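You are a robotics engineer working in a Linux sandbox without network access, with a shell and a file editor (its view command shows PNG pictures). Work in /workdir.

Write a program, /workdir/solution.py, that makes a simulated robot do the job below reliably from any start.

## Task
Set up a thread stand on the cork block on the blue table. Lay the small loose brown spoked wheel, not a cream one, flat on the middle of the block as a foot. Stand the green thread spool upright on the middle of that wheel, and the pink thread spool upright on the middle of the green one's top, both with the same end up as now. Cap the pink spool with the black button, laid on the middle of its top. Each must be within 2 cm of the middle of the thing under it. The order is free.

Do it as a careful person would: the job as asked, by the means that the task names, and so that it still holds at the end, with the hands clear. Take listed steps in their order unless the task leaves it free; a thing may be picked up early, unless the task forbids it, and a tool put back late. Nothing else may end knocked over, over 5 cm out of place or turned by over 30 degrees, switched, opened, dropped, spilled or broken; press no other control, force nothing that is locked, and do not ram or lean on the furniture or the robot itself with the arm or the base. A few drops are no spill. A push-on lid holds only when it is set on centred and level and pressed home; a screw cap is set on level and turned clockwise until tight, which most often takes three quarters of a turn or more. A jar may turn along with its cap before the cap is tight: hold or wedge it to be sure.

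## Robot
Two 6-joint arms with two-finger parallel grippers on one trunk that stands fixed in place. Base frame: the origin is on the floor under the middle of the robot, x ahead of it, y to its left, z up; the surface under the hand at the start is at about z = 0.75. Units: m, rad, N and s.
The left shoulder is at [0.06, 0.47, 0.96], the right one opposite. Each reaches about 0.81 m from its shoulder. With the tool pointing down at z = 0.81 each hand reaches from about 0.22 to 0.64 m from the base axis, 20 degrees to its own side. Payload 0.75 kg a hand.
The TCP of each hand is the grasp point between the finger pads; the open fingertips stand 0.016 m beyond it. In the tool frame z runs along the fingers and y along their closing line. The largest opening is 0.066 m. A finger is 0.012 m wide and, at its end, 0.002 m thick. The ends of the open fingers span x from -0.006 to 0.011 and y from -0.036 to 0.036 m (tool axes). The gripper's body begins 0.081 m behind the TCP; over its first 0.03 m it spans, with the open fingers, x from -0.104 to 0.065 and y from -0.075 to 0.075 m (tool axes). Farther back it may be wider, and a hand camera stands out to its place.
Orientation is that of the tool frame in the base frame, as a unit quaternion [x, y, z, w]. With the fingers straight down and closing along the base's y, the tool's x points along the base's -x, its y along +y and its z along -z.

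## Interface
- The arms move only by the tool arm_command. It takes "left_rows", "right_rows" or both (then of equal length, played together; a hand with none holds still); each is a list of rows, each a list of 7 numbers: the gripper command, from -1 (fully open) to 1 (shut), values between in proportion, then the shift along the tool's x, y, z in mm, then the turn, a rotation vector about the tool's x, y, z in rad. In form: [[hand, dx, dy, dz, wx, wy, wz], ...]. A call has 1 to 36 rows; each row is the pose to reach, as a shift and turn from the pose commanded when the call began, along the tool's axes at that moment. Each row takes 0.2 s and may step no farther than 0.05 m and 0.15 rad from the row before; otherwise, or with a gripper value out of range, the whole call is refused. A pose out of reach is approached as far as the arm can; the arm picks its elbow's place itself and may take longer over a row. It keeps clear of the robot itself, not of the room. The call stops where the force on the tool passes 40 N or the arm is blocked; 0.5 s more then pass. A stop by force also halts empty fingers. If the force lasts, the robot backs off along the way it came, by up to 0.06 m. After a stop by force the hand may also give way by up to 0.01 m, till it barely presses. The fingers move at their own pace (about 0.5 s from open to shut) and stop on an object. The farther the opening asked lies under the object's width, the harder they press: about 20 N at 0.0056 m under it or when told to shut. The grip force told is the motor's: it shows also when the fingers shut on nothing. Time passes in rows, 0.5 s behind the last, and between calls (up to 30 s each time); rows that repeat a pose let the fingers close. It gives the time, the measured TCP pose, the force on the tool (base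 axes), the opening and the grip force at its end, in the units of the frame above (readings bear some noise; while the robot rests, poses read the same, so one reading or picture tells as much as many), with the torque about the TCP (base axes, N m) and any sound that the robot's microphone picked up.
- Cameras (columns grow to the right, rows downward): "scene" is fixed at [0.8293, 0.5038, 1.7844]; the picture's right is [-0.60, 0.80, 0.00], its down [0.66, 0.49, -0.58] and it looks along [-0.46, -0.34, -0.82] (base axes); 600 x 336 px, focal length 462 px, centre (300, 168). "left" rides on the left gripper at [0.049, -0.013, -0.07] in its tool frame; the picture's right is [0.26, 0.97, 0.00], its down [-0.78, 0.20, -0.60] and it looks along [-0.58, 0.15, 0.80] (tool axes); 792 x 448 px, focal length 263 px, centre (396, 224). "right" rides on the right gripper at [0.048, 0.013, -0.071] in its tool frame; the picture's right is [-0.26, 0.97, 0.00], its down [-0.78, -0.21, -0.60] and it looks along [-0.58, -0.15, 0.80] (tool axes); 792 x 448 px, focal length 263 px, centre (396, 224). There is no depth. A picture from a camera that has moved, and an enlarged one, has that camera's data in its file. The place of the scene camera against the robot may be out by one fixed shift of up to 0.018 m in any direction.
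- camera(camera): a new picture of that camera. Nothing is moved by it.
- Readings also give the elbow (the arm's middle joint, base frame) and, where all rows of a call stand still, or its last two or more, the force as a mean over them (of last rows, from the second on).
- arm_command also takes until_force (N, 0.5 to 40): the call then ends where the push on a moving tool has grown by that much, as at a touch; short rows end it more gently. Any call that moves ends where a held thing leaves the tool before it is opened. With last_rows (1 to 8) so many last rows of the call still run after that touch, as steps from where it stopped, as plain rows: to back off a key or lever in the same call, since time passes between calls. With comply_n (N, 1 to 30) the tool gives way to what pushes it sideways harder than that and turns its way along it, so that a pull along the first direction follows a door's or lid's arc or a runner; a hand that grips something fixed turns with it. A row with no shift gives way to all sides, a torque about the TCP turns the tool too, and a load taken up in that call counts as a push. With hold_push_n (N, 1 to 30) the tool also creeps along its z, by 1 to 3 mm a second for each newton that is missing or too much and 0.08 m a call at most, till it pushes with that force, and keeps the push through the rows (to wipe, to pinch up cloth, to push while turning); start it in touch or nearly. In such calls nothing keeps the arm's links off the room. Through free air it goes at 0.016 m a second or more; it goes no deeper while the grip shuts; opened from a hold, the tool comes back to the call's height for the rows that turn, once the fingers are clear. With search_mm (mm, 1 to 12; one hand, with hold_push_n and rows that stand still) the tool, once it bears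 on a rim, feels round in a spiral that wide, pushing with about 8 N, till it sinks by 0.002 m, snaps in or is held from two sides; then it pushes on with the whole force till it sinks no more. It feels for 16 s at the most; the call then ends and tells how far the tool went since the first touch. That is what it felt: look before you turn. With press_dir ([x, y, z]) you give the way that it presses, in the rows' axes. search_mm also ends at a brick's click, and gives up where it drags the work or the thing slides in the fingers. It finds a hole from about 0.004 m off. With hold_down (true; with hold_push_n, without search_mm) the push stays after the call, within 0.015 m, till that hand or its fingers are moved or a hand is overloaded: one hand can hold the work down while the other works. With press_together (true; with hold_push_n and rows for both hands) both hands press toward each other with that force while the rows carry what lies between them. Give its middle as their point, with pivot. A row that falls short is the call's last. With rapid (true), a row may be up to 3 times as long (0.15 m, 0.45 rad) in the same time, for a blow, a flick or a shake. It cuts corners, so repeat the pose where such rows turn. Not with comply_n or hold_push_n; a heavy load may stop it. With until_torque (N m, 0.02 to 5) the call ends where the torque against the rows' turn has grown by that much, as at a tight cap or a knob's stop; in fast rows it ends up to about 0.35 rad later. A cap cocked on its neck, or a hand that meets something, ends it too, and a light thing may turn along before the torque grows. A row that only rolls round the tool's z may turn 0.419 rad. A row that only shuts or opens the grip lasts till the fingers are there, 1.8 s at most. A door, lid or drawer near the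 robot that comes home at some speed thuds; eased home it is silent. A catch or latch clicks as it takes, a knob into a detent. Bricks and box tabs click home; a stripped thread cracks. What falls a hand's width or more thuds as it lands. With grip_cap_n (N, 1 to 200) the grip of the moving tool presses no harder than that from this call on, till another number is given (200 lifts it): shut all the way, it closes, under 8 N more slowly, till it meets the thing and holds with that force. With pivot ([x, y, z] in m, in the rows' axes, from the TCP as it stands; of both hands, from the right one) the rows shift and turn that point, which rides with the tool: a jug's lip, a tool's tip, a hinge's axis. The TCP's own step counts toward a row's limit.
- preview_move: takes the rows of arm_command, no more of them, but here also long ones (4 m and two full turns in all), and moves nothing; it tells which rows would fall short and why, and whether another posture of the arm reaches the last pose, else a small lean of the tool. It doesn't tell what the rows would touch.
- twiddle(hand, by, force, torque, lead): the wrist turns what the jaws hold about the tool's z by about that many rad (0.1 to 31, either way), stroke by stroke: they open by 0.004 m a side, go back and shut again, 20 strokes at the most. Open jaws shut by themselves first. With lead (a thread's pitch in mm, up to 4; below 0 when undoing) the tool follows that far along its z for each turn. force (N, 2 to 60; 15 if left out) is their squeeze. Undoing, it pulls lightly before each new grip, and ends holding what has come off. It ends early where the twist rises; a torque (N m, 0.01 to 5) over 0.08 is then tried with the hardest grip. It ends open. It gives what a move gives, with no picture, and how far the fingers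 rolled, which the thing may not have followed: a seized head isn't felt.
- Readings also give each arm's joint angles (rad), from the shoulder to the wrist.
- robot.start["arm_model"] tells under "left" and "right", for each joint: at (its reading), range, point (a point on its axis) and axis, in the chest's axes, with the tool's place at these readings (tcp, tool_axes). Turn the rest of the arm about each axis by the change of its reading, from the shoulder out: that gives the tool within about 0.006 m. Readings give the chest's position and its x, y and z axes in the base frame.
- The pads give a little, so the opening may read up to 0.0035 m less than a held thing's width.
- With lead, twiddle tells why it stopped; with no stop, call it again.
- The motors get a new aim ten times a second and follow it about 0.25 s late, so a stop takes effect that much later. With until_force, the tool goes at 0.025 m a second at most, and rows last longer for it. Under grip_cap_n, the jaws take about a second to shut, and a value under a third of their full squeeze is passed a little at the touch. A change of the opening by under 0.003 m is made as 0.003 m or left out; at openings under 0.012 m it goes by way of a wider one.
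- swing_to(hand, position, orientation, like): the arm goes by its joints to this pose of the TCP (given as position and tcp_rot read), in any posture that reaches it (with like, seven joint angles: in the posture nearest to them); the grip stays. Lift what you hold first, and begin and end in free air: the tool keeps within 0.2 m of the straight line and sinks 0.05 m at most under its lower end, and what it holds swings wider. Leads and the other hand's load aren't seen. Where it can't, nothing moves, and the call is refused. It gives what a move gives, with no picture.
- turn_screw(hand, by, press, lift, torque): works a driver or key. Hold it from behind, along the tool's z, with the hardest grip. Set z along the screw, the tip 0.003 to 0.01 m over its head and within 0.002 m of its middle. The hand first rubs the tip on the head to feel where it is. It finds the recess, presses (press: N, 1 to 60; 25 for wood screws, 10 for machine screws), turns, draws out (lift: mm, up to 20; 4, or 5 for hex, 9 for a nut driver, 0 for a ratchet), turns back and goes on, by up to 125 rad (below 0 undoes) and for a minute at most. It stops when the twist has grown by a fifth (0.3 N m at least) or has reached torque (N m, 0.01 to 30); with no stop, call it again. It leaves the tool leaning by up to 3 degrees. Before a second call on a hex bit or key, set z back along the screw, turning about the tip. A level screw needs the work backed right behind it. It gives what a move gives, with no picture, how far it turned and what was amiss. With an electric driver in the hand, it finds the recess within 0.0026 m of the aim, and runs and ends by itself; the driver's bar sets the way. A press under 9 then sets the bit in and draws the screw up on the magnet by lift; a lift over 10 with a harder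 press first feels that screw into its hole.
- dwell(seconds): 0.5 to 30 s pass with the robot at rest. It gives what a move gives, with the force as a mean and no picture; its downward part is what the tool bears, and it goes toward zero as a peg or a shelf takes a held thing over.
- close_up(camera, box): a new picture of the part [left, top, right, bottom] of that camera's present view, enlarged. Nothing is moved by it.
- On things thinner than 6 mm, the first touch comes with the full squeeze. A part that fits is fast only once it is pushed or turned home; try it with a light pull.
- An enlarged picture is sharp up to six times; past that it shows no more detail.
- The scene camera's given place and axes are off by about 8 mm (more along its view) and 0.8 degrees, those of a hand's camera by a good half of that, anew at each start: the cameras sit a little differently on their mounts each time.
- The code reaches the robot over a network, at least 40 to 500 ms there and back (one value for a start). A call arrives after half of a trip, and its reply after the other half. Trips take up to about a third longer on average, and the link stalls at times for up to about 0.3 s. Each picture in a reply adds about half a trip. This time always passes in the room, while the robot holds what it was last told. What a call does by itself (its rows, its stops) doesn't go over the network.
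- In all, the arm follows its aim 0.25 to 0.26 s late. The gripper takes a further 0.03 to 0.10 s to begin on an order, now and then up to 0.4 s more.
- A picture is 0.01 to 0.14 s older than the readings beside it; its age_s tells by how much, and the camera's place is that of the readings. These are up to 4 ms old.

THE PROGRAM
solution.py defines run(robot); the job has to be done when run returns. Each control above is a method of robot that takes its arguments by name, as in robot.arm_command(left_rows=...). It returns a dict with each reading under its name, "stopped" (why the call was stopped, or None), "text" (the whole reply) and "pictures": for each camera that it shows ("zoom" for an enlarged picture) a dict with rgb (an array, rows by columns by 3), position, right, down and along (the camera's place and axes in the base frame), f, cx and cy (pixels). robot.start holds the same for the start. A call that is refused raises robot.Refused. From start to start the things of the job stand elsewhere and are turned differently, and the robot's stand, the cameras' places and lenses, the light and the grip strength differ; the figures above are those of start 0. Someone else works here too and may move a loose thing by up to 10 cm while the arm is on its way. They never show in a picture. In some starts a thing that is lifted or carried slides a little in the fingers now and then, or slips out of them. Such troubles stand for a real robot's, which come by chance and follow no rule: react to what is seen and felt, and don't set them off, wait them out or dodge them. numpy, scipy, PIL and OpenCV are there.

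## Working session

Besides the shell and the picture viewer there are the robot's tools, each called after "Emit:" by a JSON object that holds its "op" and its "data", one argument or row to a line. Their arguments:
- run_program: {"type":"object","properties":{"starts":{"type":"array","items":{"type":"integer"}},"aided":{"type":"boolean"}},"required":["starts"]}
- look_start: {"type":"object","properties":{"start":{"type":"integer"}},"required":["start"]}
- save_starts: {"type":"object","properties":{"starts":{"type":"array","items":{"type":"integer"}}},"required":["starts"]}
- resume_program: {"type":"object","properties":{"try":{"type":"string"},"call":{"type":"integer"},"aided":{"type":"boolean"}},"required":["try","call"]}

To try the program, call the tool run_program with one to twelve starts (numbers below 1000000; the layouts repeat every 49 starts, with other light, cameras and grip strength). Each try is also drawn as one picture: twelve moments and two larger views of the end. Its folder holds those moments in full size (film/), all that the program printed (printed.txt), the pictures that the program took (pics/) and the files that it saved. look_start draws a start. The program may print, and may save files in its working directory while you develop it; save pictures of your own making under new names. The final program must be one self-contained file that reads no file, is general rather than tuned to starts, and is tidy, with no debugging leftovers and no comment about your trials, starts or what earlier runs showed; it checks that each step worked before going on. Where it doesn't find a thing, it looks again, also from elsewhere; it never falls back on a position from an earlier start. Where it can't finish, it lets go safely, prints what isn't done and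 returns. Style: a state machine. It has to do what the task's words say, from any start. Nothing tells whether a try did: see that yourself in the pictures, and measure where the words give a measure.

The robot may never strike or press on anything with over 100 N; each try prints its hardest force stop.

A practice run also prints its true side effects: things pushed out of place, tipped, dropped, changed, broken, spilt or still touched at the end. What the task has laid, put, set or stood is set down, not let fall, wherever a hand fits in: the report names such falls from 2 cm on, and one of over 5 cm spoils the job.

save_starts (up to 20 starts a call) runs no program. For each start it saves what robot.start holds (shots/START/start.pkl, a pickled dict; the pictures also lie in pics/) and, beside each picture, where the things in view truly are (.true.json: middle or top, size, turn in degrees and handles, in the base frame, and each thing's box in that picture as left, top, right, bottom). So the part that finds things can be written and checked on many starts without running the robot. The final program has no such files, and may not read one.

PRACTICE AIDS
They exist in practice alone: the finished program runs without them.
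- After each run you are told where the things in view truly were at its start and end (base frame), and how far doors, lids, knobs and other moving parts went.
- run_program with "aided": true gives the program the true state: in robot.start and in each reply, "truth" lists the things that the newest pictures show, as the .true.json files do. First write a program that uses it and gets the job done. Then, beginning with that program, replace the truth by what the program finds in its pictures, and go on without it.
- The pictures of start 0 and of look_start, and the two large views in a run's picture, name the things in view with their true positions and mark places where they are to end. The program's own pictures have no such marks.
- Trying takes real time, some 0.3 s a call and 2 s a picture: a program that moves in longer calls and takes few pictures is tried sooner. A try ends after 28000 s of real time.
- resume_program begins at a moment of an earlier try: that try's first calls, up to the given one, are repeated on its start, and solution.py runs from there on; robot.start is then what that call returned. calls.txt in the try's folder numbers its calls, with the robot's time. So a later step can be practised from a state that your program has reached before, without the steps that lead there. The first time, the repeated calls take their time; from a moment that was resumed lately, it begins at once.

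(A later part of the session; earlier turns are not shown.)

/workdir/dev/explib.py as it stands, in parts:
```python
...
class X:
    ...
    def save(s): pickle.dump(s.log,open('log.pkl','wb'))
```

Emit:
{"op": "run_program", "data": {
  "starts": [95,97,100,103,107,110,111,113,116,124,128,138]
}}

```text
start 95: the program ran to its end; ended at 265 s after 169 calls; force stops 0; side effects: none; picture: runs/027_start95/film.png
truly, at the start (base frame, m): spare wheel middle [0.301, 0.061, 0.751], turned -96.0 degrees; sanding block middle [0.512, -0.096, 0.765], turned 156.0 degrees; thread spool middle [0.39, 0.14, 0.771], turned 69.0 degrees; thread spool middle [0.288, -0.149, 0.771], turned -31.0 degrees; button middle [0.405, -0.19, 0.752], turned -90.0 degrees; button middle [0.375, -0.28, 0.752], turned -90.0 degrees; front bumper middle [0.593, 0.277, 0.751], turned -12.0 degrees; axle bar middle [0.633, 0.23, 0.751], turned -80.0 degrees; spoked wheel middle [0.654, 0.168, 0.751], turned 6.0 degrees; rear bumper middle [0.617, 0.31, 0.751], turned -49.0 degrees; hub disc middle [0.644, 0.272, 0.751], turned -132.0 degrees; nose panel middle [0.662, 0.24, 0.751], turned -101.0 degrees; display base middle [0.605, -0.305, 0.756], turned -90.0 degrees
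truly, at the end (base frame, m): spare wheel middle [0.511, -0.096, 0.781], turned -135.0 degrees; sanding block middle [0.512, -0.096, 0.765], turned 156.0 degrees; thread spool middle [0.511, -0.096, 0.804], turned 30.0 degrees; thread spool middle [0.511, -0.096, 0.847], turned -78.0 degrees; button middle [0.511, -0.096, 0.87], turned -90.0 degrees; button middle [0.375, -0.28, 0.752], turned -90.0 degrees
truly, parts that move: kitchen scale tare button slides from 0 (shut) to 2 (open) mm: -0 at the start, -0 to -0 on the way, -0 at the end
The thread stand is built. Off the middle: brown wheel 1.4 mm, green spool 1.4 mm, pink spool 0.7 mm, black button 0.4 mm

start 97: the program ran to its end; ended at 319 s after 183 calls; force stops 0; side effects: none; picture: runs/027_start97/film.png
truly, at the start (base frame, m): spare wheel middle [0.321, 0.024, 0.751], turned -79.0 degrees; sanding block middle [0.482, -0.036, 0.765], turned -118.0 degrees; thread spool middle [0.243, 0.162, 0.771], turned 70.0 degrees; thread spool middle [0.327, -0.064, 0.771], turned 12.0 degrees; button middle [0.403, -0.09, 0.752], turned -90.0 degrees; button middle [0.373, -0.18, 0.752], turned -90.0 degrees; display base middle [0.605, -0.205, 0.756], turned -90.0 degrees
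truly, at the end (base frame, m): spare wheel middle [0.482, -0.035, 0.781], turned -78.0 degrees; sanding block middle [0.482, -0.036, 0.765], turned -118.0 degrees; thread spool middle [0.484, -0.034, 0.804], turned -2.0 degrees; thread spool middle [0.484, -0.033, 0.847], turned 3.0 degrees; button middle [0.484, -0.034, 0.87], turned -90.0 degrees; kitchen scale tare button middle [0.584, -0.635, 0.909], slid to -0.0 (shut 0.0, open 0.002); button middle [0.373, -0.18, 0.752], turned -90.0 degrees; kitchen scale middle [0.67, -0.58, 0.899], turned -90.0 degrees
truly, parts that move: kitchen scale tare button slides from 0 (shut) to 2 (open) mm: -0 at the start, -0 to -0 on the way, -0 at the end
APPROACH: the green spool is no longer where it was
The thread stand is built. Off the middle: brown wheel 1.0 mm, green spool 1.7 mm, pink spool 0.9 mm, black button 1.5 mm

start 100: the program ran to its end; ended at 238 s after 157 calls; force stops 0; side effects: none; picture: runs/027_start100/film.png
truly, at the start (base frame, m): spare wheel middle [0.299, -0.1, 0.751], turned 134.0 degrees; sanding block middle [0.397, 0.165, 0.765], turned -128.0 degrees; thread spool middle [0.25, 0.055, 0.771], turned -68.0 degrees; thread spool middle [0.4, -0.084, 0.771], turned 103.0 degrees; button middle [0.533, 0.027, 0.752], turned 128.0 degrees; front bumper middle [0.436, 0.262, 0.751], turned 33.0 degrees; rear bumper middle [0.429, 0.302, 0.751], turned -4.0 degrees; side panel middle [0.421, 0.407, 0.807], turned 63.0 degrees; hub disc middle [0.426, 0.332, 0.751], turned 20.0 degrees; axle bar middle [0.497, 0.257, 0.751], turned -35.0 degrees; hub disc middle [0.475, 0.294, 0.751], turned -87.0 degrees; nose panel middle [0.511, 0.284, 0.751], turned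 -56.0 degrees; dashboard middle [0.442, 0.359, 0.751], turned -64.0 degrees; windscreen frame middle [0.4, 0.427, 0.789], turned 153.0 degrees; spoked wheel middle [0.556, 0.228, 0.751], turned 51.0 degrees; steering wheel middle [0.413, 0.419, 0.771], turned 153.0 degrees
truly, at the end (base frame, m): spare wheel middle [0.397, 0.165, 0.781], turned -169.0 degrees; sanding block middle [0.397, 0.165, 0.765], turned -128.0 degrees; thread spool middle [0.397, 0.166, 0.804], turned -15.0 degrees; thread spool middle [0.398, 0.166, 0.847], turned 105.0 degrees; button middle [0.398, 0.165, 0.87], turned 130.0 degrees; side panel middle [0.421, 0.407, 0.807], turned 63.0 degrees; windscreen frame middle [0.4, 0.427, 0.789], turned 153.0 degrees; spent plywood sheet middle [0.244, 0.562, 0.751], turned 52.0 degrees; boot lid middle [0.389, 0.501, 0.757], turned -29.0 degrees; bonnet middle [0.396, 0.492, 0.76], turned -44.0 degrees; bulkhead middle [0.431, 0.428, 0.78], turned 153.0 degrees; side panel middle [0.406, 0.415, 0.757], turned 63.0 degrees; dashboard middle [0.442, 0.359, 0.751], turned -64.0 degrees; hub disc middle [0.426, 0.332, 0.751], turned 20.0 degrees; console rib middle [0.46, 0.374, 0.751], turned -54.0 degrees; rear bumper middle [0.429, 0.302, 0.751], turned -4.0 degrees
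The thread stand is built. Off the middle: brown wheel 1.1 mm, green spool 1.4 mm, pink spool 1.0 mm, black button 1.2 mm

start 103: the program ran to its end; ended at 305 s after 174 calls; force stops 0; side effects: none; picture: runs/027_start103/film.png
truly, at the start (base frame, m): spare wheel middle [0.303, 0.026, 0.751], turned 173.0 degrees; sanding block middle [0.52, -0.021, 0.765], turned 60.0 degrees; thread spool middle [0.54, 0.096, 0.771], turned -179.0 degrees; thread spool middle [0.342, -0.09, 0.771], turned -17.0 degrees; button middle [0.52, -0.152, 0.752], turned -151.0 degrees; button middle [0.5, -0.227, 0.752], turned -90.0 degrees; display base middle [0.655, -0.155, 0.756], turned -90.0 degrees
truly, at the end (base frame, m): spare wheel middle [0.519, -0.02, 0.781], turned 140.0 degrees; sanding block middle [0.52, -0.021, 0.765], turned 60.0 degrees; thread spool middle [0.519, -0.02, 0.804], turned 157.0 degrees; thread spool middle [0.519, -0.019, 0.847], turned 4.0 degrees; button middle [0.52, -0.018, 0.87], turned -159.0 degrees; kitchen scale tare button middle [0.634, -0.585, 0.909], slid to -0.0 (shut 0.0, open 0.002); button middle [0.5, -0.227, 0.752], turned -90.0 degrees
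truly, parts that move: kitchen scale tare button slides from 0 (shut) to 2 (open) mm: -0 at the start, -0 to -0 on the way, -0 at the end
The thread stand is built. Off the middle: brown wheel 0.7 mm, green spool 1.0 mm, pink spool 0.4 mm, black button 0.4 mm

start 107: the program ran to its end; ended at 353 s after 182 calls; force stops 0; side effects: none; picture: runs/027_start107/film.png
truly, at the start (base frame, m): spare wheel middle [0.226, 0.094, 0.751], turned 40.0 degrees; sanding block middle [0.306, 0.0, 0.765], turned -90.0 degrees; thread spool middle [0.264, 0.231, 0.771], turned -15.0 degrees; thread spool middle [0.245, -0.038, 0.771], turned 13.0 degrees; button middle [0.424, -0.069, 0.752], turned 125.0 degrees; button middle [0.296, -0.23, 0.752], turned -90.0 degrees; front bumper middle [0.543, 0.327, 0.751], turned -12.0 degrees; rear bumper middle [0.567, 0.36, 0.751], turned -49.0 degrees; axle bar middle [0.583, 0.28, 0.751], turned -80.0 degrees; hub disc middle [0.594, 0.322, 0.751], turned -132.0 degrees; hub disc middle [0.586, 0.383, 0.751], turned -25.0 degrees; display base middle [0.555, -0.255, 0.756], turned -90.0 degrees; nose panel middle [0.612, 0.29, 0.751], turned -101.0 degrees; spoked wheel middle [0.604, 0.218, 0.751], turned 6.0 degrees; side panel middle [0.635, 0.44, 0.807], turned 18.0 degrees; dashboard middle [0.616, 0.391, 0.751], turned -109.0 degrees
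truly, at the end (base frame, m): spare wheel middle [0.305, 0.0, 0.781], turned 146.0 degrees; sanding block middle [0.306, 0.0, 0.765], turned -90.0 degrees; thread spool middle [0.306, 0.0, 0.804], turned 55.0 degrees; thread spool middle [0.305, 0.001, 0.847], turned 111.0 degrees; button middle [0.305, 0.004, 0.87], turned 138.0 degrees; kitchen scale tare button middle [0.534, -0.685, 0.909], slid to -0.0 (shut 0.0, open 0.002); button middle [0.296, -0.23, 0.752], turned -90.0 degrees; kitchen scale middle [0.62, -0.63, 0.899], turned -90.0 degrees
truly, parts that move: kitchen scale tare button slides from 0 (shut) to 2 (open) mm: -0 at the start, -0 to -0 on the way, -0 at the end
APPROACH: the green spool is no longer where it was
SIGHT: the green spool is not where it was
The thread stand is built. Off the middle: brown wheel 0.9 mm, green spool 0.6 mm, pink spool 2.3 mm, black button 2.2 mm

start 110: the program ran to its end; ended at 357 s after 188 calls; force stops 0; side effects: none; picture: runs/027_start110/film.png
truly, at the start (base frame, m): spare wheel middle [0.288, 0.238, 0.751], turned -132.0 degrees; sanding block middle [0.387, 0.196, 0.765], turned -135.0 degrees; thread spool middle [0.257, 0.298, 0.771], turned -139.0 degrees; thread spool middle [0.218, -0.013, 0.771], turned 137.0 degrees; button middle [0.414, 0.129, 0.752], turned 79.0 degrees; hub disc middle [0.474, 0.397, 0.751], turned 37.0 degrees; button middle [0.474, 0.021, 0.752], turned -45.0 degrees; spoked wheel middle [0.273, 0.51, 0.751], turned 51.0 degrees; spoked wheel middle [0.307, 0.546, 0.751], turned 55.0 degrees; plywood sheet middle [0.467, 0.346, 0.751], turned 37.0 degrees; spoked wheel middle [0.332, 0.573, 0.751], turned 1.0 degrees; floor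 plate middle [0.28, 0.564, 0.754], turned -78.0 degrees; spoked wheel middle [0.303, 0.587, 0.751], turned 39.0 degrees; seat side middle [0.26, 0.577, 0.751], turned -23.0 degrees; axle bar middle [0.214, 0.54, 0.751], turned -35.0 degrees; nose panel middle [0.228, 0.567, 0.751], turned -56.0 degrees
truly, at the end (base frame, m): spare wheel middle [0.386, 0.197, 0.781], turned -141.0 degrees; sanding block middle [0.387, 0.196, 0.765], turned -135.0 degrees; thread spool middle [0.386, 0.196, 0.804], turned -92.0 degrees; thread spool middle [0.386, 0.196, 0.847], turned -85.0 degrees; button middle [0.387, 0.195, 0.87], turned -8.0 degrees; spoked wheel middle [0.273, 0.51, 0.751], turned 51.0 degrees; axle bar middle [0.214, 0.54, 0.751], turned -35.0 degrees; floor plate middle [0.28, 0.564, 0.754], turned -78.0 degrees; spoked wheel middle [0.307, 0.546, 0.751], turned 55.0 degrees; nose panel middle [0.228, 0.567, 0.751], turned -56.0 degrees; seat side middle [0.26, 0.577, 0.751], turned -23.0 degrees; spoked wheel middle [0.303, 0.587, 0.751], turned 39.0 degrees; spoked wheel middle [0.332, 0.573, 0.751], turned 1.0 degrees; hub disc middle [0.193, 0.577, 0.751], turned -87.0 degrees; front bumper middle [0.153, 0.545, 0.751], turned 33.0 degrees; wing mirror middle [0.244, 0.612, 0.751], turned -71.0 degrees
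The thread stand is built. Off the middle: brown wheel 1.1 mm, green spool 0.9 mm, pink spool 0.1 mm, black button 1.3 mm

start 111: the program ran to its end; ended at 304 s after 187 calls; force stops 0; side effects: none; picture: runs/027_start111/film.png
truly, at the start (base frame, m): spare wheel middle [0.249, -0.062, 0.751], turned 12.0 degrees; sanding block middle [0.516, 0.054, 0.765], turned 174.0 degrees; thread spool middle [0.422, 0.177, 0.771], turned -100.0 degrees; thread spool middle [0.342, -0.003, 0.771], turned -68.0 degrees; button middle [0.487, -0.018, 0.752], turned -17.0 degrees; front bumper middle [0.543, 0.227, 0.751], turned -12.0 degrees; rear bumper middle [0.567, 0.26, 0.751], turned -49.0 degrees; hub disc middle [0.586, 0.283, 0.751], turned -25.0 degrees; side panel middle [0.635, 0.34, 0.807], turned 18.0 degrees; axle bar middle [0.583, 0.18, 0.751], turned -80.0 degrees; hub disc middle [0.594, 0.222, 0.751], turned -132.0 degrees; button middle [0.4, -0.194, 0.752], turned -90.0 degrees; dashboard middle [0.616, 0.291, 0.751], turned -109.0 degrees; nose panel middle [0.612, 0.19, 0.751], turned -101.0 degrees; windscreen frame middle [0.635, 0.369, 0.789], turned 108.0 degrees; spoked wheel middle [0.604, 0.118, 0.751], turned 6.0 degrees
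truly, at the end (base frame, m): spare wheel middle [0.514, 0.055, 0.781], turned 85.0 degrees; sanding block middle [0.516, 0.054, 0.765], turned 173.0 degrees; thread spool middle [0.514, 0.055, 0.804], turned -117.0 degrees; thread spool middle [0.514, 0.054, 0.847], turned -50.0 degrees; button middle [0.516, 0.053, 0.87], turned -56.0 degrees; button middle [0.4, -0.194, 0.752], turned -90.0 degrees; display base middle [0.555, -0.355, 0.756], turned -90.0 degrees
truly, parts that move: kitchen scale tare button slides from 0 (shut) to 2 (open) mm: -0 at the start, -0 to -0 on the way, -0 at the end
SIGHT: the black button is not where it was
The thread stand is built. Off the middle: brown wheel 2.1 mm, green spool 0.7 mm, pink spool 0.9 mm, black button 0.8 mm

start 113: the program ran to its end; ended at 355 s after 204 calls; force stops 0; side effects: none; picture: runs/027_start113/film.png
truly, at the start (base frame, m): spare wheel middle [0.334, -0.106, 0.751], turned 140.0 degrees; sanding block middle [0.479, -0.079, 0.765], turned -85.0 degrees; thread spool middle [0.334, 0.194, 0.771], turned 18.0 degrees; thread spool middle [0.435, -0.179, 0.771], turned 148.0 degrees; button middle [0.419, -0.258, 0.752], turned -58.0 degrees; button middle [0.4, -0.306, 0.752], turned -90.0 degrees; display base middle [0.555, -0.255, 0.756], turned -90.0 degrees; spoked wheel middle [0.604, 0.218, 0.751], turned 6.0 degrees; front bumper middle [0.543, 0.327, 0.751], turned -12.0 degrees; axle bar middle [0.583, 0.28, 0.751], turned -80.0 degrees; nose panel middle [0.612, 0.29, 0.751], turned -101.0 degrees; hub disc middle [0.594, 0.322, 0.751], turned -132.0 degrees; rear bumper middle [0.567, 0.36, 0.751], turned -49.0 degrees; spoked wheel middle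 [0.653, 0.218, 0.751], turned 10.0 degrees; floor plate middle [0.647, 0.251, 0.754], turned -123.0 degrees; tin of beeswax middle [0.73, -0.22, 0.762], turned -90.0 degrees
truly, at the end (base frame, m): spare wheel middle [0.476, -0.079, 0.781], turned 130.0 degrees; sanding block middle [0.479, -0.079, 0.765], turned -85.0 degrees; thread spool middle [0.476, -0.079, 0.804], turned 69.0 degrees; thread spool middle [0.476, -0.079, 0.847], turned 154.0 degrees; button middle [0.477, -0.079, 0.87], turned -46.0 degrees; button middle [0.4, -0.306, 0.752], turned -90.0 degrees; kitchen scale tare button middle [0.534, -0.685, 0.909], slid to -0.0 (shut 0.0, open 0.002); kitchen scale middle [0.62, -0.63, 0.899], turned -90.0 degrees; front bumper middle [0.543, 0.327, 0.751], turned -12.0 degrees; rear bumper middle [0.567, 0.36, 0.751], turned -49.0 degrees; side panel middle [0.635, 0.44, 0.807], turned 18.0 degrees; hub disc middle [0.586, 0.383, 0.751], turned -25.0 degrees
truly, parts that move: kitchen scale tare button slides from 0 (shut) to 2 (open) mm: -0 at the start, -0 to -0 on the way, -0 at the end
The thread stand is built. Off the middle: brown wheel 3.1 mm, green spool 0.8 mm, pink spool 0.5 mm, black button 0.6 mm

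start 116: the program ran to its end; ended at 343 s after 171 calls; force stops 0; side effects: none; picture: runs/027_start116/film.png
truly, at the start (base frame, m): spare wheel middle [0.38, -0.032, 0.751], turned -180.0 degrees; sanding block middle [0.471, 0.12, 0.765], turned 78.0 degrees; thread spool middle [0.332, 0.071, 0.771], turned -85.0 degrees; thread spool middle [0.418, -0.001, 0.771], turned -12.0 degrees; button middle [0.424, -0.109, 0.752], turned -148.0 degrees; button middle [0.4, -0.164, 0.752], turned -90.0 degrees; front bumper middle [0.543, 0.277, 0.751], turned -12.0 degrees; axle bar middle [0.583, 0.23, 0.751], turned -80.0 degrees; spoked wheel middle [0.604, 0.168, 0.751], turned 6.0 degrees; rear bumper middle [0.567, 0.31, 0.751], turned -49.0 degrees; hub disc middle [0.594, 0.272, 0.751], turned -132.0 degrees; display base middle [0.555, -0.305, 0.756], turned -90.0 degrees; nose panel middle [0.612, 0.24, 0.751], turned -101.0 degrees; plywood sheet middle [0.625, -0.085, 0.751], turned -8.0 degrees; hub disc middle [0.586, 0.333, 0.751], turned -25.0 degrees; floor plate middle [0.647, 0.201, 0.754], turned -123.0 degrees
truly, at the end (base frame, m): spare wheel middle [0.47, 0.12, 0.781], turned 149.0 degrees; sanding block middle [0.471, 0.12, 0.765], turned 78.0 degrees; thread spool middle [0.471, 0.119, 0.804], turned -69.0 degrees; thread spool middle [0.47, 0.119, 0.847], turned 2.0 degrees; button middle [0.469, 0.119, 0.87], turned -131.0 degrees; kitchen scale middle [0.62, -0.68, 0.899], turned -90.0 degrees; display base middle [0.555, -0.305, 0.756], turned -90.0 degrees; side panel middle [0.635, 0.39, 0.807], turned 18.0 degrees; button middle [0.4, -0.164, 0.752], turned -90.0 degrees; front bumper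 middle [0.543, 0.277, 0.751], turned -12.0 degrees
The thread stand is built. Off the middle: brown wheel 0.4 mm, green spool 1.0 mm, pink spool 0.9 mm, black button 1.6 mm

start 124: the program ran to its end; ended at 245 s after 162 calls; force stops 0; side effects: none; picture: runs/027_start124/film.png
truly, at the start (base frame, m): spare wheel middle [0.367, -0.037, 0.751], turned 17.0 degrees; sanding block middle [0.449, -0.17, 0.765], turned 167.0 degrees; thread spool middle [0.453, -0.001, 0.771], turned -20.0 degrees; thread spool middle [0.308, -0.066, 0.771], turned 150.0 degrees; button middle [0.392, -0.278, 0.752], turned -130.0 degrees; plywood sheet middle [0.417, -0.467, 0.751], turned -53.0 degrees; button middle [0.261, -0.305, 0.752], turned -135.0 degrees; hub disc middle [0.468, -0.474, 0.751], turned -53.0 degrees; spoked wheel middle [0.581, -0.273, 0.751], turned -39.0 degrees; spoked wheel middle [0.616, -0.307, 0.751], turned -35.0 degrees; floor plate middle [0.635, -0.28, 0.754], turned -168.0 degrees; axle bar middle [0.61, -0.214, 0.751], turned -125.0 degrees; spoked wheel middle [0.643, -0.332, 0.751], turned -89.0 degrees; nose panel middle [0.638, -0.228, 0.751], turned -146.0 degrees; seat side middle [0.647, -0.26, 0.751], turned -113.0 degrees; spoked wheel middle [0.657, -0.303, 0.751], turned -51.0 degrees
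truly, at the end (base frame, m): spare wheel middle [0.451, -0.168, 0.781], turned -18.0 degrees; sanding block middle [0.449, -0.17, 0.765], turned 167.0 degrees; thread spool middle [0.451, -0.169, 0.804], turned -33.0 degrees; thread spool middle [0.45, -0.167, 0.847], turned 129.0 degrees; button middle [0.449, -0.166, 0.871], turned -91.0 degrees; display base middle [0.212, -0.573, 0.756], turned -135.0 degrees; plywood sheet middle [0.417, -0.467, 0.751], turned -53.0 degrees; button middle [0.261, -0.305, 0.752], turned -135.0 degrees; hub disc middle [0.468, -0.474, 0.751], turned -53.0 degrees; tin of beeswax middle [0.361, -0.672, 0.762], turned -135.0 degrees; pliers middle [0.516, -0.605, 0.758], turned -123.0 degrees
SET_DOWN: the right arm was stopped: stopped in row 8 (right hand): the held thing left the tool; the commanded pose is now the measured one
The thread stand is built. Off the middle: brown wheel 2.4 mm, green spool 0.3 mm, pink spool 1.7 mm, black button 1.6 mm

start 128: the program ran to its end; ended at 346 s after 192 calls; force stops 0; side effects: none; picture: runs/027_start128/film.png
truly, at the start (base frame, m): spare wheel middle [0.312, -0.097, 0.751], turned 78.0 degrees; sanding block middle [0.46, 0.095, 0.765], turned 145.0 degrees; thread spool middle [0.273, 0.085, 0.771], turned 145.0 degrees; thread spool middle [0.433, -0.052, 0.771], turned 178.0 degrees; button middle [0.515, 0.014, 0.752], turned -75.0 degrees; front bumper middle [0.365, 0.333, 0.751], turned 33.0 degrees; axle bar middle [0.426, 0.327, 0.751], turned -35.0 degrees; spoked wheel middle [0.485, 0.298, 0.751], turned 51.0 degrees; rear bumper middle [0.359, 0.373, 0.751], turned -4.0 degrees; hub disc middle [0.405, 0.365, 0.751], turned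 -87.0 degrees; hub disc middle [0.356, 0.402, 0.751], turned 20.0 degrees; floor plate middle [0.492, 0.352, 0.754], turned -78.0 degrees; button middle [0.597, -0.102, 0.752], turned -45.0 degrees; spoked wheel middle [0.519, 0.334, 0.751], turned 55.0 degrees; dashboard middle [0.371, 0.429, 0.751], turned -64.0 degrees; side panel middle [0.35, 0.478, 0.807], turned 63.0 degrees
truly, at the end (base frame, m): spare wheel middle [0.459, 0.095, 0.781], turned 100.0 degrees; sanding block middle [0.46, 0.095, 0.765], turned 145.0 degrees; thread spool middle [0.46, 0.095, 0.804], turned 163.0 degrees; thread spool middle [0.46, 0.096, 0.847], turned -166.0 degrees; button middle [0.46, 0.094, 0.87], turned -97.0 degrees; side panel middle [0.35, 0.478, 0.807], turned 63.0 degrees; rear bumper middle [0.359, 0.373, 0.751], turned -4.0 degrees; front bumper middle [0.365, 0.333, 0.751], turned 33.0 degrees; cross strip middle [0.505, 0.427, 0.758], turned -63.0 degrees; cross brace middle [0.501, 0.417, 0.753], turned -60.0 degrees; seat bar middle [0.51, 0.424, 0.751], turned 116.0 degrees; floor plate middle [0.492, 0.352, 0.754], turned -78.0 degrees; spoked wheel middle [0.515, 0.374, 0.751], turned 39.0 degrees; knock-out middle [0.476, 0.3, 0.751], turned 51.0 degrees; knock-out middle [0.479, 0.291, 0.751], turned 51.0 degrees; spoked wheel middle [0.485, 0.298, 0.751], turned 51.0 degrees
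APPROACH: the pink spool is no longer where it was
The thread stand is built. Off the middle: brown wheel 1.4 mm, green spool 0.6 mm, pink spool 1.5 mm, black button 1.8 mm

start 138: the program ran to its end; ended at 348 s after 196 calls; force stops 0; side effects: none; picture: runs/027_start138/film.png
truly, at the start (base frame, m): spare wheel middle [0.253, -0.148, 0.751], turned 20.0 degrees; sanding block middle [0.442, 0.105, 0.765], turned -94.0 degrees; thread spool middle [0.373, 0.082, 0.771], turned -152.0 degrees; thread spool middle [0.344, -0.176, 0.771], turned 82.0 degrees; button middle [0.427, -0.148, 0.752], turned -121.0 degrees; button middle [0.4, -0.268, 0.752], turned -90.0 degrees; display base middle [0.555, -0.205, 0.756], turned -90.0 degrees; plywood sheet middle [0.625, 0.015, 0.751], turned -8.0 degrees; kitchen scale middle [0.62, -0.58, 0.899], turned -90.0 degrees; hub disc middle [0.666, 0.046, 0.751], turned -8.0 degrees; kitchen scale tare button middle [0.534, -0.635, 0.909], slid to -0.0 (shut 0.0, open 0.002); spoked wheel middle [0.604, 0.268, 0.751], turned 6.0 degrees; tin of beeswax middle [0.73, -0.17, 0.762], turned -90.0 degrees; axle bar middle [0.583, 0.33, 0.751], turned -80.0 degrees; spoked wheel middle [0.653, 0.269, 0.751], turned 10.0 degrees
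truly, at the end (base frame, m): spare wheel middle [0.443, 0.103, 0.781], turned -130.0 degrees; sanding block middle [0.442, 0.105, 0.765], turned -94.0 degrees; thread spool middle [0.444, 0.101, 0.804], turned -160.0 degrees; thread spool middle [0.443, 0.101, 0.847], turned 32.0 degrees; button middle [0.444, 0.101, 0.87], turned -152.0 degrees; kitchen scale tare button middle [0.534, -0.635, 0.909], slid to -0.0 (shut 0.0, open 0.002); button middle [0.4, -0.268, 0.752], turned -90.0 degrees; kitchen scale middle [0.62, -0.58, 0.899], turned -90.0 degrees; front bumper middle [0.543, 0.377, 0.751], turned -12.0 degrees; wood chip middle [0.528, 0.324, 0.751], turned -102.0 degrees; rear bumper middle [0.567, 0.41, 0.751], turned -49.0 degrees; hub disc middle [0.586, 0.433, 0.751], turned -25.0 degrees; plywood trial strip middle [0.505, -0.81, 0.891], turned -90.0 degrees
truly, parts that move: kitchen scale tare button slides from 0 (shut) to 2 (open) mm: -0 at the start, -0 to -0 on the way, -0 at the end
CARRY: the left arm was stopped: stopped in row 19 (left hand): the held thing left the tool; the commanded pose is now the measured one
The thread stand is built. Off the middle: brown wheel 1.9 mm, green spool 3.0 mm, pink spool 0.7 mm, black button 0.4 mm
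```

```bash
cd /workdir && cmp solution.py dev/solution_v4.py && echo same && wc -l solution.py && ls runs | tail -15 && ls runs/027_start124 runs/027_start124/film && cat runs/027_start124/printed.txt && echo ---- && cat runs/027_start138/printed.txt
```

```text
same
1692 solution.py
026_start26
026_start34
026_start89
027_start100
027_start103
027_start107
027_start110
027_start111
027_start113
027_start116
027_start124
027_start128
027_start138
027_start95
027_start97
runs/027_start124:
calls.txt
film
film.png
pics
printed.txt
solution.py

runs/027_start124/film:
00_0s.png
01_24s.png
02_41s.png
03_60s.png
04_82s.png
05_95s.png
06_114s.png
07_129s.png
08_156s.png
09_184s.png
10_207s.png
11_245s.png
SET_DOWN: the right arm was stopped: stopped in row 8 (right hand): the held thing left the tool; the commanded pose is now the measured one
The thread stand is built. Off the middle: brown wheel 2.4 mm, green spool 0.3 mm, pink spool 1.7 mm, black button 1.6 mm
----
CARRY: the left arm was stopped: stopped in row 19 (left hand): the held thing left the tool; the commanded pose is now the measured one
The thread stand is built. Off the middle: brown wheel 1.9 mm, green spool 3.0 mm, pink spool 0.7 mm, black button 0.4 mm
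```

View /workdir/runs/027_start124/film.png

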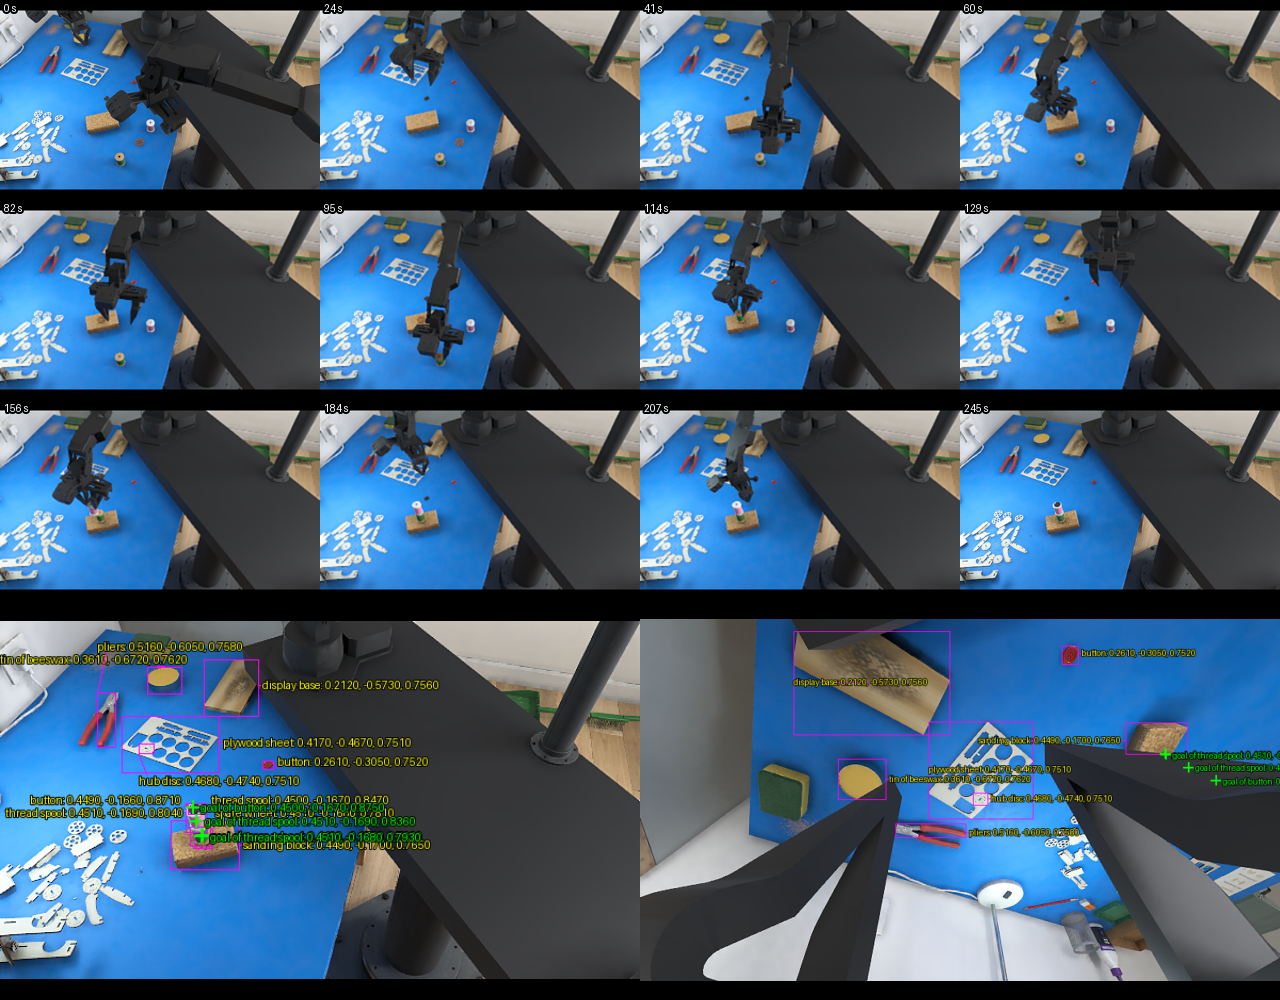

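```bash
cd /workdir && cut -c1-200 runs/027_start124/calls.txt | tail -45; ls runs/027_start124/pics | grep png | tail -25; echo; grep -n -i "left the tool\|stopped" runs/027_start124/calls.txt runs/027_start138/calls.txt | cut -c1-300; wc -l runs/027_start138/calls.txt; for d in runs/027_*; do echo "== $d"; cat $d/printed.txt; cmp $d/solution.py solution.py; done
```

```text
118 179.9 s close_up
119 183.7 s arm_command
120 185.3 s arm_command
121 188.4 s arm_command
122 188.4 s close_up
123 191.8 s arm_command
124 191.8 s close_up
125 194.6 s arm_command
126 194.6 s close_up
127 196.9 s arm_command
128 197.0 s close_up
129 199.1 s arm_command
130 199.2 s close_up
131 201.5 s arm_command
132 201.6 s close_up
133 204.1 s arm_command
134 204.2 s close_up
135 206.7 s arm_command
136 206.8 s close_up
137 209.3 s arm_command
138 209.4 s close_up
139 211.2 s arm_command
140 211.2 s close_up
141 213.8 s arm_command
142 213.9 s close_up
143 217.4 s arm_command
144 221.0 s arm_command
145 221.1 s close_up
146 221.3 s close_up
147 223.8 s arm_command
148 223.9 s close_up
149 224.1 s close_up
150 226.4 s arm_command
151 226.5 s close_up
152 226.7 s close_up
153 228.8 s arm_command
154 228.9 s close_up
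155 229.1 s close_up
156 231.2 s arm_command
157 232.6 s arm_command
158 235.6 s arm_command
159 238.9 s arm_command
160 239.0 s camera
161 239.3 s close_up
162 245.3 s arm_command
137_right.png
138_zoom.png
140_right.png
141_zoom.png
146_zoom.png
148_zoom.png
151_zoom.png
153_zoom.png
155_zoom.png
157_zoom.png
159_zoom.png
162_zoom.png
164_zoom.png
166_zoom.png
168_zoom.png
172_zoom.png
173_zoom.png
175_zoom.png
176_zoom.png
178_zoom.png
179_zoom.png
181_zoom.png
182_zoom.png
188_right.png
189_zoom.png

196 runs/027_start138/calls.txt
== runs/027_start100
The thread stand is built. Off the middle: brown wheel 1.1 mm, green spool 1.4 mm, pink spool 1.0 mm, black button 1.2 mm
== runs/027_start103
The thread stand is built. Off the middle: brown wheel 0.7 mm, green spool 1.0 mm, pink spool 0.4 mm, black button 0.4 mm
== runs/027_start107
APPROACH: the green spool is no longer where it was
SIGHT: the green spool is not where it was
The thread stand is built. Off the middle: brown wheel 0.9 mm, green spool 0.6 mm, pink spool 2.3 mm, black button 2.2 mm
== runs/027_start110
The thread stand is built. Off the middle: brown wheel 1.1 mm, green spool 0.9 mm, pink spool 0.1 mm, black button 1.3 mm
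== runs/027_start111
SIGHT: the black button is not where it was
The thread stand is built. Off the middle: brown wheel 2.1 mm, green spool 0.7 mm, pink spool 0.9 mm, black button 0.8 mm
== runs/027_start113
The thread stand is built. Off the middle: brown wheel 3.1 mm, green spool 0.8 mm, pink spool 0.5 mm, black button 0.6 mm
== runs/027_start116
The thread stand is built. Off the middle: brown wheel 0.4 mm, green spool 1.0 mm, pink spool 0.9 mm, black button 1.6 mm
== runs/027_start124
SET_DOWN: the right arm was stopped: stopped in row 8 (right hand): the held thing left the tool; the commanded pose is now the measured one
The thread stand is built. Off the middle: brown wheel 2.4 mm, green spool 0.3 mm, pink spool 1.7 mm, black button 1.6 mm
== runs/027_start128
APPROACH: the pink spool is no longer where it was
The thread stand is built. Off the middle: brown wheel 1.4 mm, green spool 0.6 mm, pink spool 1.5 mm, black button 1.8 mm
== runs/027_start138
CARRY: the left arm was stopped: stopped in row 19 (left hand): the held thing left the tool; the commanded pose is now the measured one
The thread stand is built. Off the middle: brown wheel 1.9 mm, green spool 3.0 mm, pink spool 0.7 mm, black button 0.4 mm
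== runs/027_start95
The thread stand is built. Off the middle: brown wheel 1.4 mm, green spool 1.4 mm, pink spool 0.7 mm, black button 0.4 mm
== runs/027_start97
APPROACH: the green spool is no longer where it was
The thread stand is built. Off the middle: brown wheel 1.0 mm, green spool 1.7 mm, pink spool 0.9 mm, black button 1.5 mm
```

View /workdir/runs/027_start138/film.png

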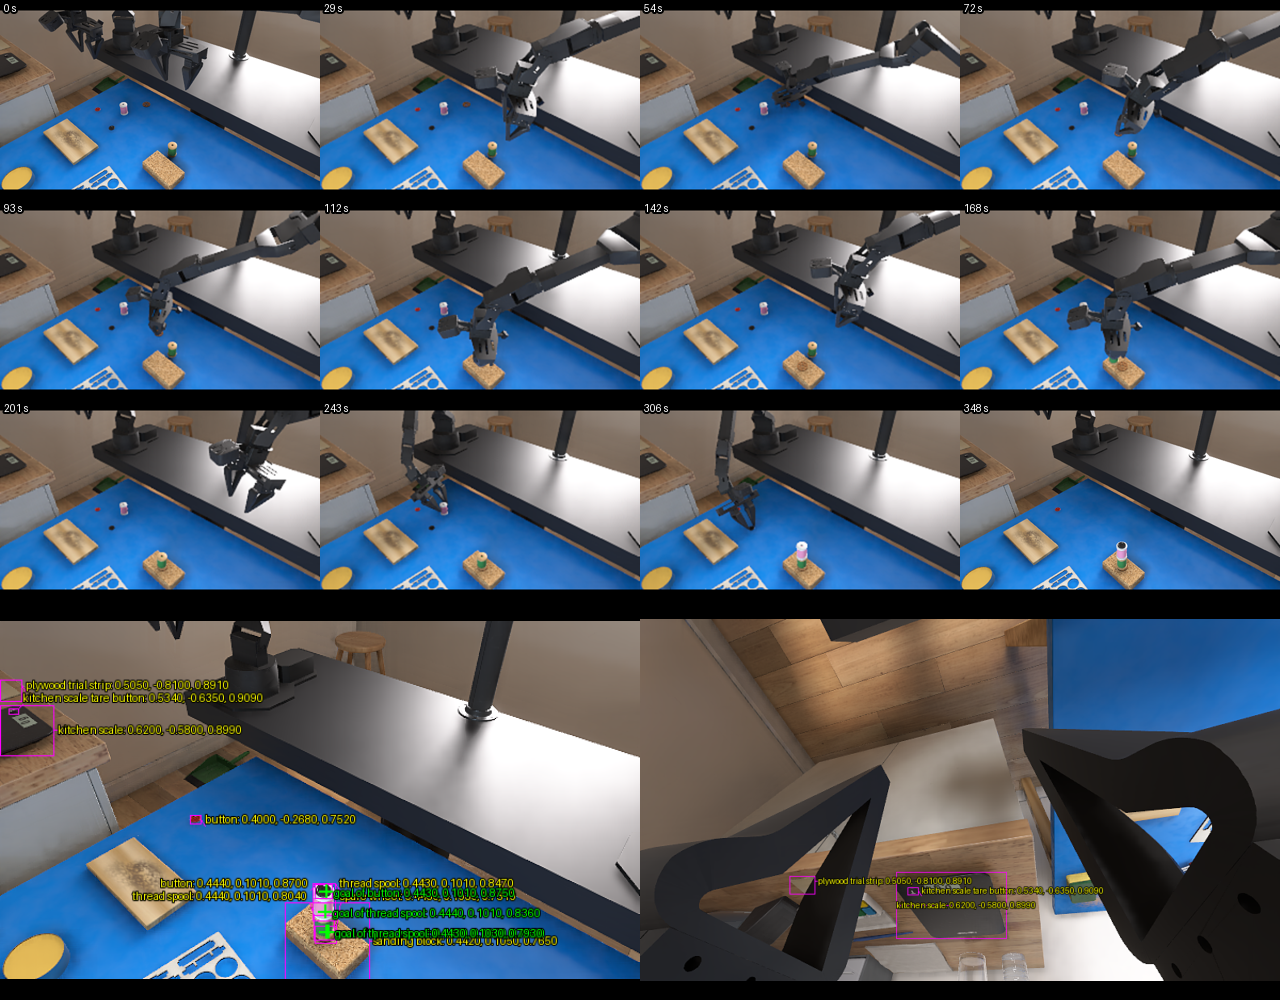

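```bash
cd /workdir && python3 - <<'E'
from PIL import Image
import glob
fs=sorted(glob.glob('runs/027_start138/film/*.png'))
ims=[Image.open(f).convert('RGB') for f in fs[1:7]]
w,h=ims[0].size
print(w,h,fs[1:7])
S=Image.new('RGB',(w*3,h*2))
for i,m in enumerate(ims): S.paste(m,((i%3)*w,(i//3)*h))
S.save('dev/check138.png')
E
sed -n 1,118p runs/027_start124/calls.txt | awk '{printf "%s:%s:%s  ", $1,$2,substr($4,1,3)} END{print ""}'; ls runs/027_start124/pics | grep png | tr '\n' ' '; grep -n "def set_down" -A48 solution.py
```

```text
640 400 ['runs/027_start138/film/01_29s.png', 'runs/027_start138/film/02_54s.png', 'runs/027_start138/film/03_72s.png', 'runs/027_start138/film/04_93s.png', 'runs/027_start138/film/05_112s.png', 'runs/027_start138/film/06_142s.png']
1:2.7:arm  2:9.8:arm  3:14.2:arm  4:14.3:clo  5:14.5:clo  6:14.6:clo  7:14.8:clo  8:14.9:clo  9:15.1:clo  10:15.2:clo  11:15.3:clo  12:15.5:clo  13:23.9:arm  14:24.0:cam  15:28.2:arm  16:28.3:cam  17:28.5:clo  18:33.1:arm  19:34.7:arm  20:37.7:arm  21:37.8:clo  22:41.1:arm  23:41.2:clo  24:43.9:arm  25:44.0:clo  26:46.3:arm  27:46.4:clo  28:48.1:arm  29:48.2:clo  30:50.7:arm  31:50.8:clo  32:53.1:arm  33:57.0:arm  34:57.1:clo  35:57.3:cam  36:60.2:arm  37:60.3:clo  38:62.3:cam  39:64.8:arm  40:66.4:arm  41:67.8:arm  42:71.0:arm  43:74.2:arm  44:74.3:cam  45:74.7:clo  46:78.8:arm  47:78.8:cam  48:79.1:clo  49:81.8:arm  50:83.3:arm  51:86.2:arm  52:86.2:clo  53:89.2:arm  54:89.3:clo  55:93.0:arm  56:93.2:clo  57:94.8:arm  58:94.9:clo  59:97.5:arm  60:97.6:clo  61:99.9:arm  62:103.8:arm  63:103.9:clo  64:104.1:clo  65:106.6:arm  66:106.7:clo  67:106.9:clo  68:109.4:arm  69:109.5:clo  70:109.7:clo  71:111.9:arm  72:112.0:clo  73:112.2:clo  74:114.3:arm  75:115.9:arm  76:119.1:arm  77:121.6:arm  78:123.8:arm  79:123.8:cam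  80:124.2:clo  81:128.7:arm  82:128.8:cam  83:129.1:clo  84:133.0:arm  85:134.6:arm  86:137.2:arm  87:137.3:clo  88:140.3:arm  89:140.4:clo  90:144.2:arm  91:144.3:clo  92:146.1:arm  93:146.1:clo  94:148.7:arm  95:148.8:clo  96:151.7:arm  97:155.7:arm  98:155.8:clo  99:156.0:clo  100:158.7:arm  101:158.8:clo  102:159.1:clo  103:161.4:arm  104:161.5:clo  105:161.7:clo  106:163.8:arm  107:163.9:clo  108:164.1:clo  109:166.2:arm  110:167.8:arm  111:170.8:arm  112:172.8:arm  113:175.4:arm  114:175.5:cam  115:175.9:clo  116:179.6:arm  117:179.7:cam  118:179.9:clo  
000_left.png 000_right.png 000_scene.png 005_zoom.png 006_zoom.png 007_zoom.png 008_zoom.png 009_zoom.png 011_zoom.png 012_zoom.png 013_zoom.png 014_zoom.png 017_right.png 019_right.png 020_zoom.png 025_zoom.png 028_zoom.png 030_zoom.png 033_zoom.png 035_zoom.png 037_zoom.png 041_zoom.png 042_right.png 045_zoom.png 046_right.png 054_right.png 055_zoom.png 057_right.png 058_zoom.png 063_zoom.png 066_zoom.png 068_zoom.png 071_zoom.png 073_zoom.png 077_zoom.png 078_zoom.png 081_zoom.png 082_zoom.png 084_zoom.png 085_zoom.png 087_zoom.png 088_zoom.png 096_right.png 097_zoom.png 100_right.png 101_zoom.png 106_zoom.png 108_zoom.png 110_zoom.png 113_zoom.png 115_zoom.png 119_zoom.png 120_zoom.png 122_zoom.png 123_zoom.png 125_zoom.png 126_zoom.png 128_zoom.png 129_zoom.png 137_right.png 138_zoom.png 140_right.png 141_zoom.png 146_zoom.png 148_zoom.png 151_zoom.png 153_zoom.png 155_zoom.png 157_zoom.png 159_zoom.png 162_zoom.png 164_zoom.png 166_zoom.png 168_zoom.png 172_zoom.png 173_zoom.png 175_zoom.png 176_zoom.png 178_zoom.png 179_zoom.png 181_zoom.png 182_zoom.png 188_right.png 189_zoom.png 1621:    def set_down(self):
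1622-        """Lower the thing onto the middle of its support by sight, or onto a spot by touch."""
1623-        arm, job, kind = self.arm, self.job, self.thing.kind
1624-        if job.spot is not None:
1625-            for gap in (20 * MM, 9 * MM):
1626-                arm.move(self.over(job.spot, gap), STEADY)
1627-            if not arm.feel_down(40 * MM):
1628-                raise Trouble("nothing is felt under the hand")
1629-            return State.RELEASE
1630-        support = job.onto.kind
1631-        self.track = Track(arm, job.onto.pose, 6 * MM)
1632-
1633-        def top():
1634-            return support.top(self.track.pose)
1635-
1636-        self.follow(support, height_slack=6 * MM, tilt_slack=0.03)
1637-        for gap in (17 * MM, 9 * MM, 4.5 * MM):
1638-            arm.move(self.over(top(), gap), STEADY if gap > 15 * MM else SLOW)
1639-            self.check_hold()
1640-            self.follow(support, height_slack=4 * MM, tilt_slack=0.03)
1641-        rest = 1.2 * MM if kind.thin else 0.0
1642-        for _ in range(3):
1643-            arm.move(self.over(top(), rest), SLOW, touch=True)
1644-            if (arm.pose @ self.held).p[2] - top()[2] < rest + 1.2 * MM:
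1645-                break
1646-        return State.RELEASE
1647-
1648-    def release(self):
1649-        """Open the fingers and draw them back along their own line."""
1650-        arm, thing, onto = self.arm, self.thing, self.job.onto
1651-        pose = (arm.pose @ self.held).levelled()
1652-        height = onto.top[2] if onto else self.layout.floor
1653-        thing.pose = pose.shifted((height - pose.p[2]) * UP)
1654-        thing.rests_on, thing.seen_by = onto, arm
1655-        self.held = None
1656-        self.disturbed |= onto is not None
1657-        arm.set_opening(2 * thing.kind.radius + (12 if thing.kind.thin else 20) * MM)
1658-        arm.move(backed_off(arm.pose, 45 * MM), STEADY)
1659-        return State.CHOOSE
1660-
1661-    def recover(self):
1662-        """Put back what is still in the hand; then draw back and see how things stand."""
1663-        arm = self.arm
1664-        if self.held is not None:
1665-            if self.holding() and self.job is not self.way_back:
1666-                self.job = self.way_back
1667-                return State.CARRY
1668-            self.let_go()
1669-        arm.set_opening(max(arm.opening, 45 * MM))
```

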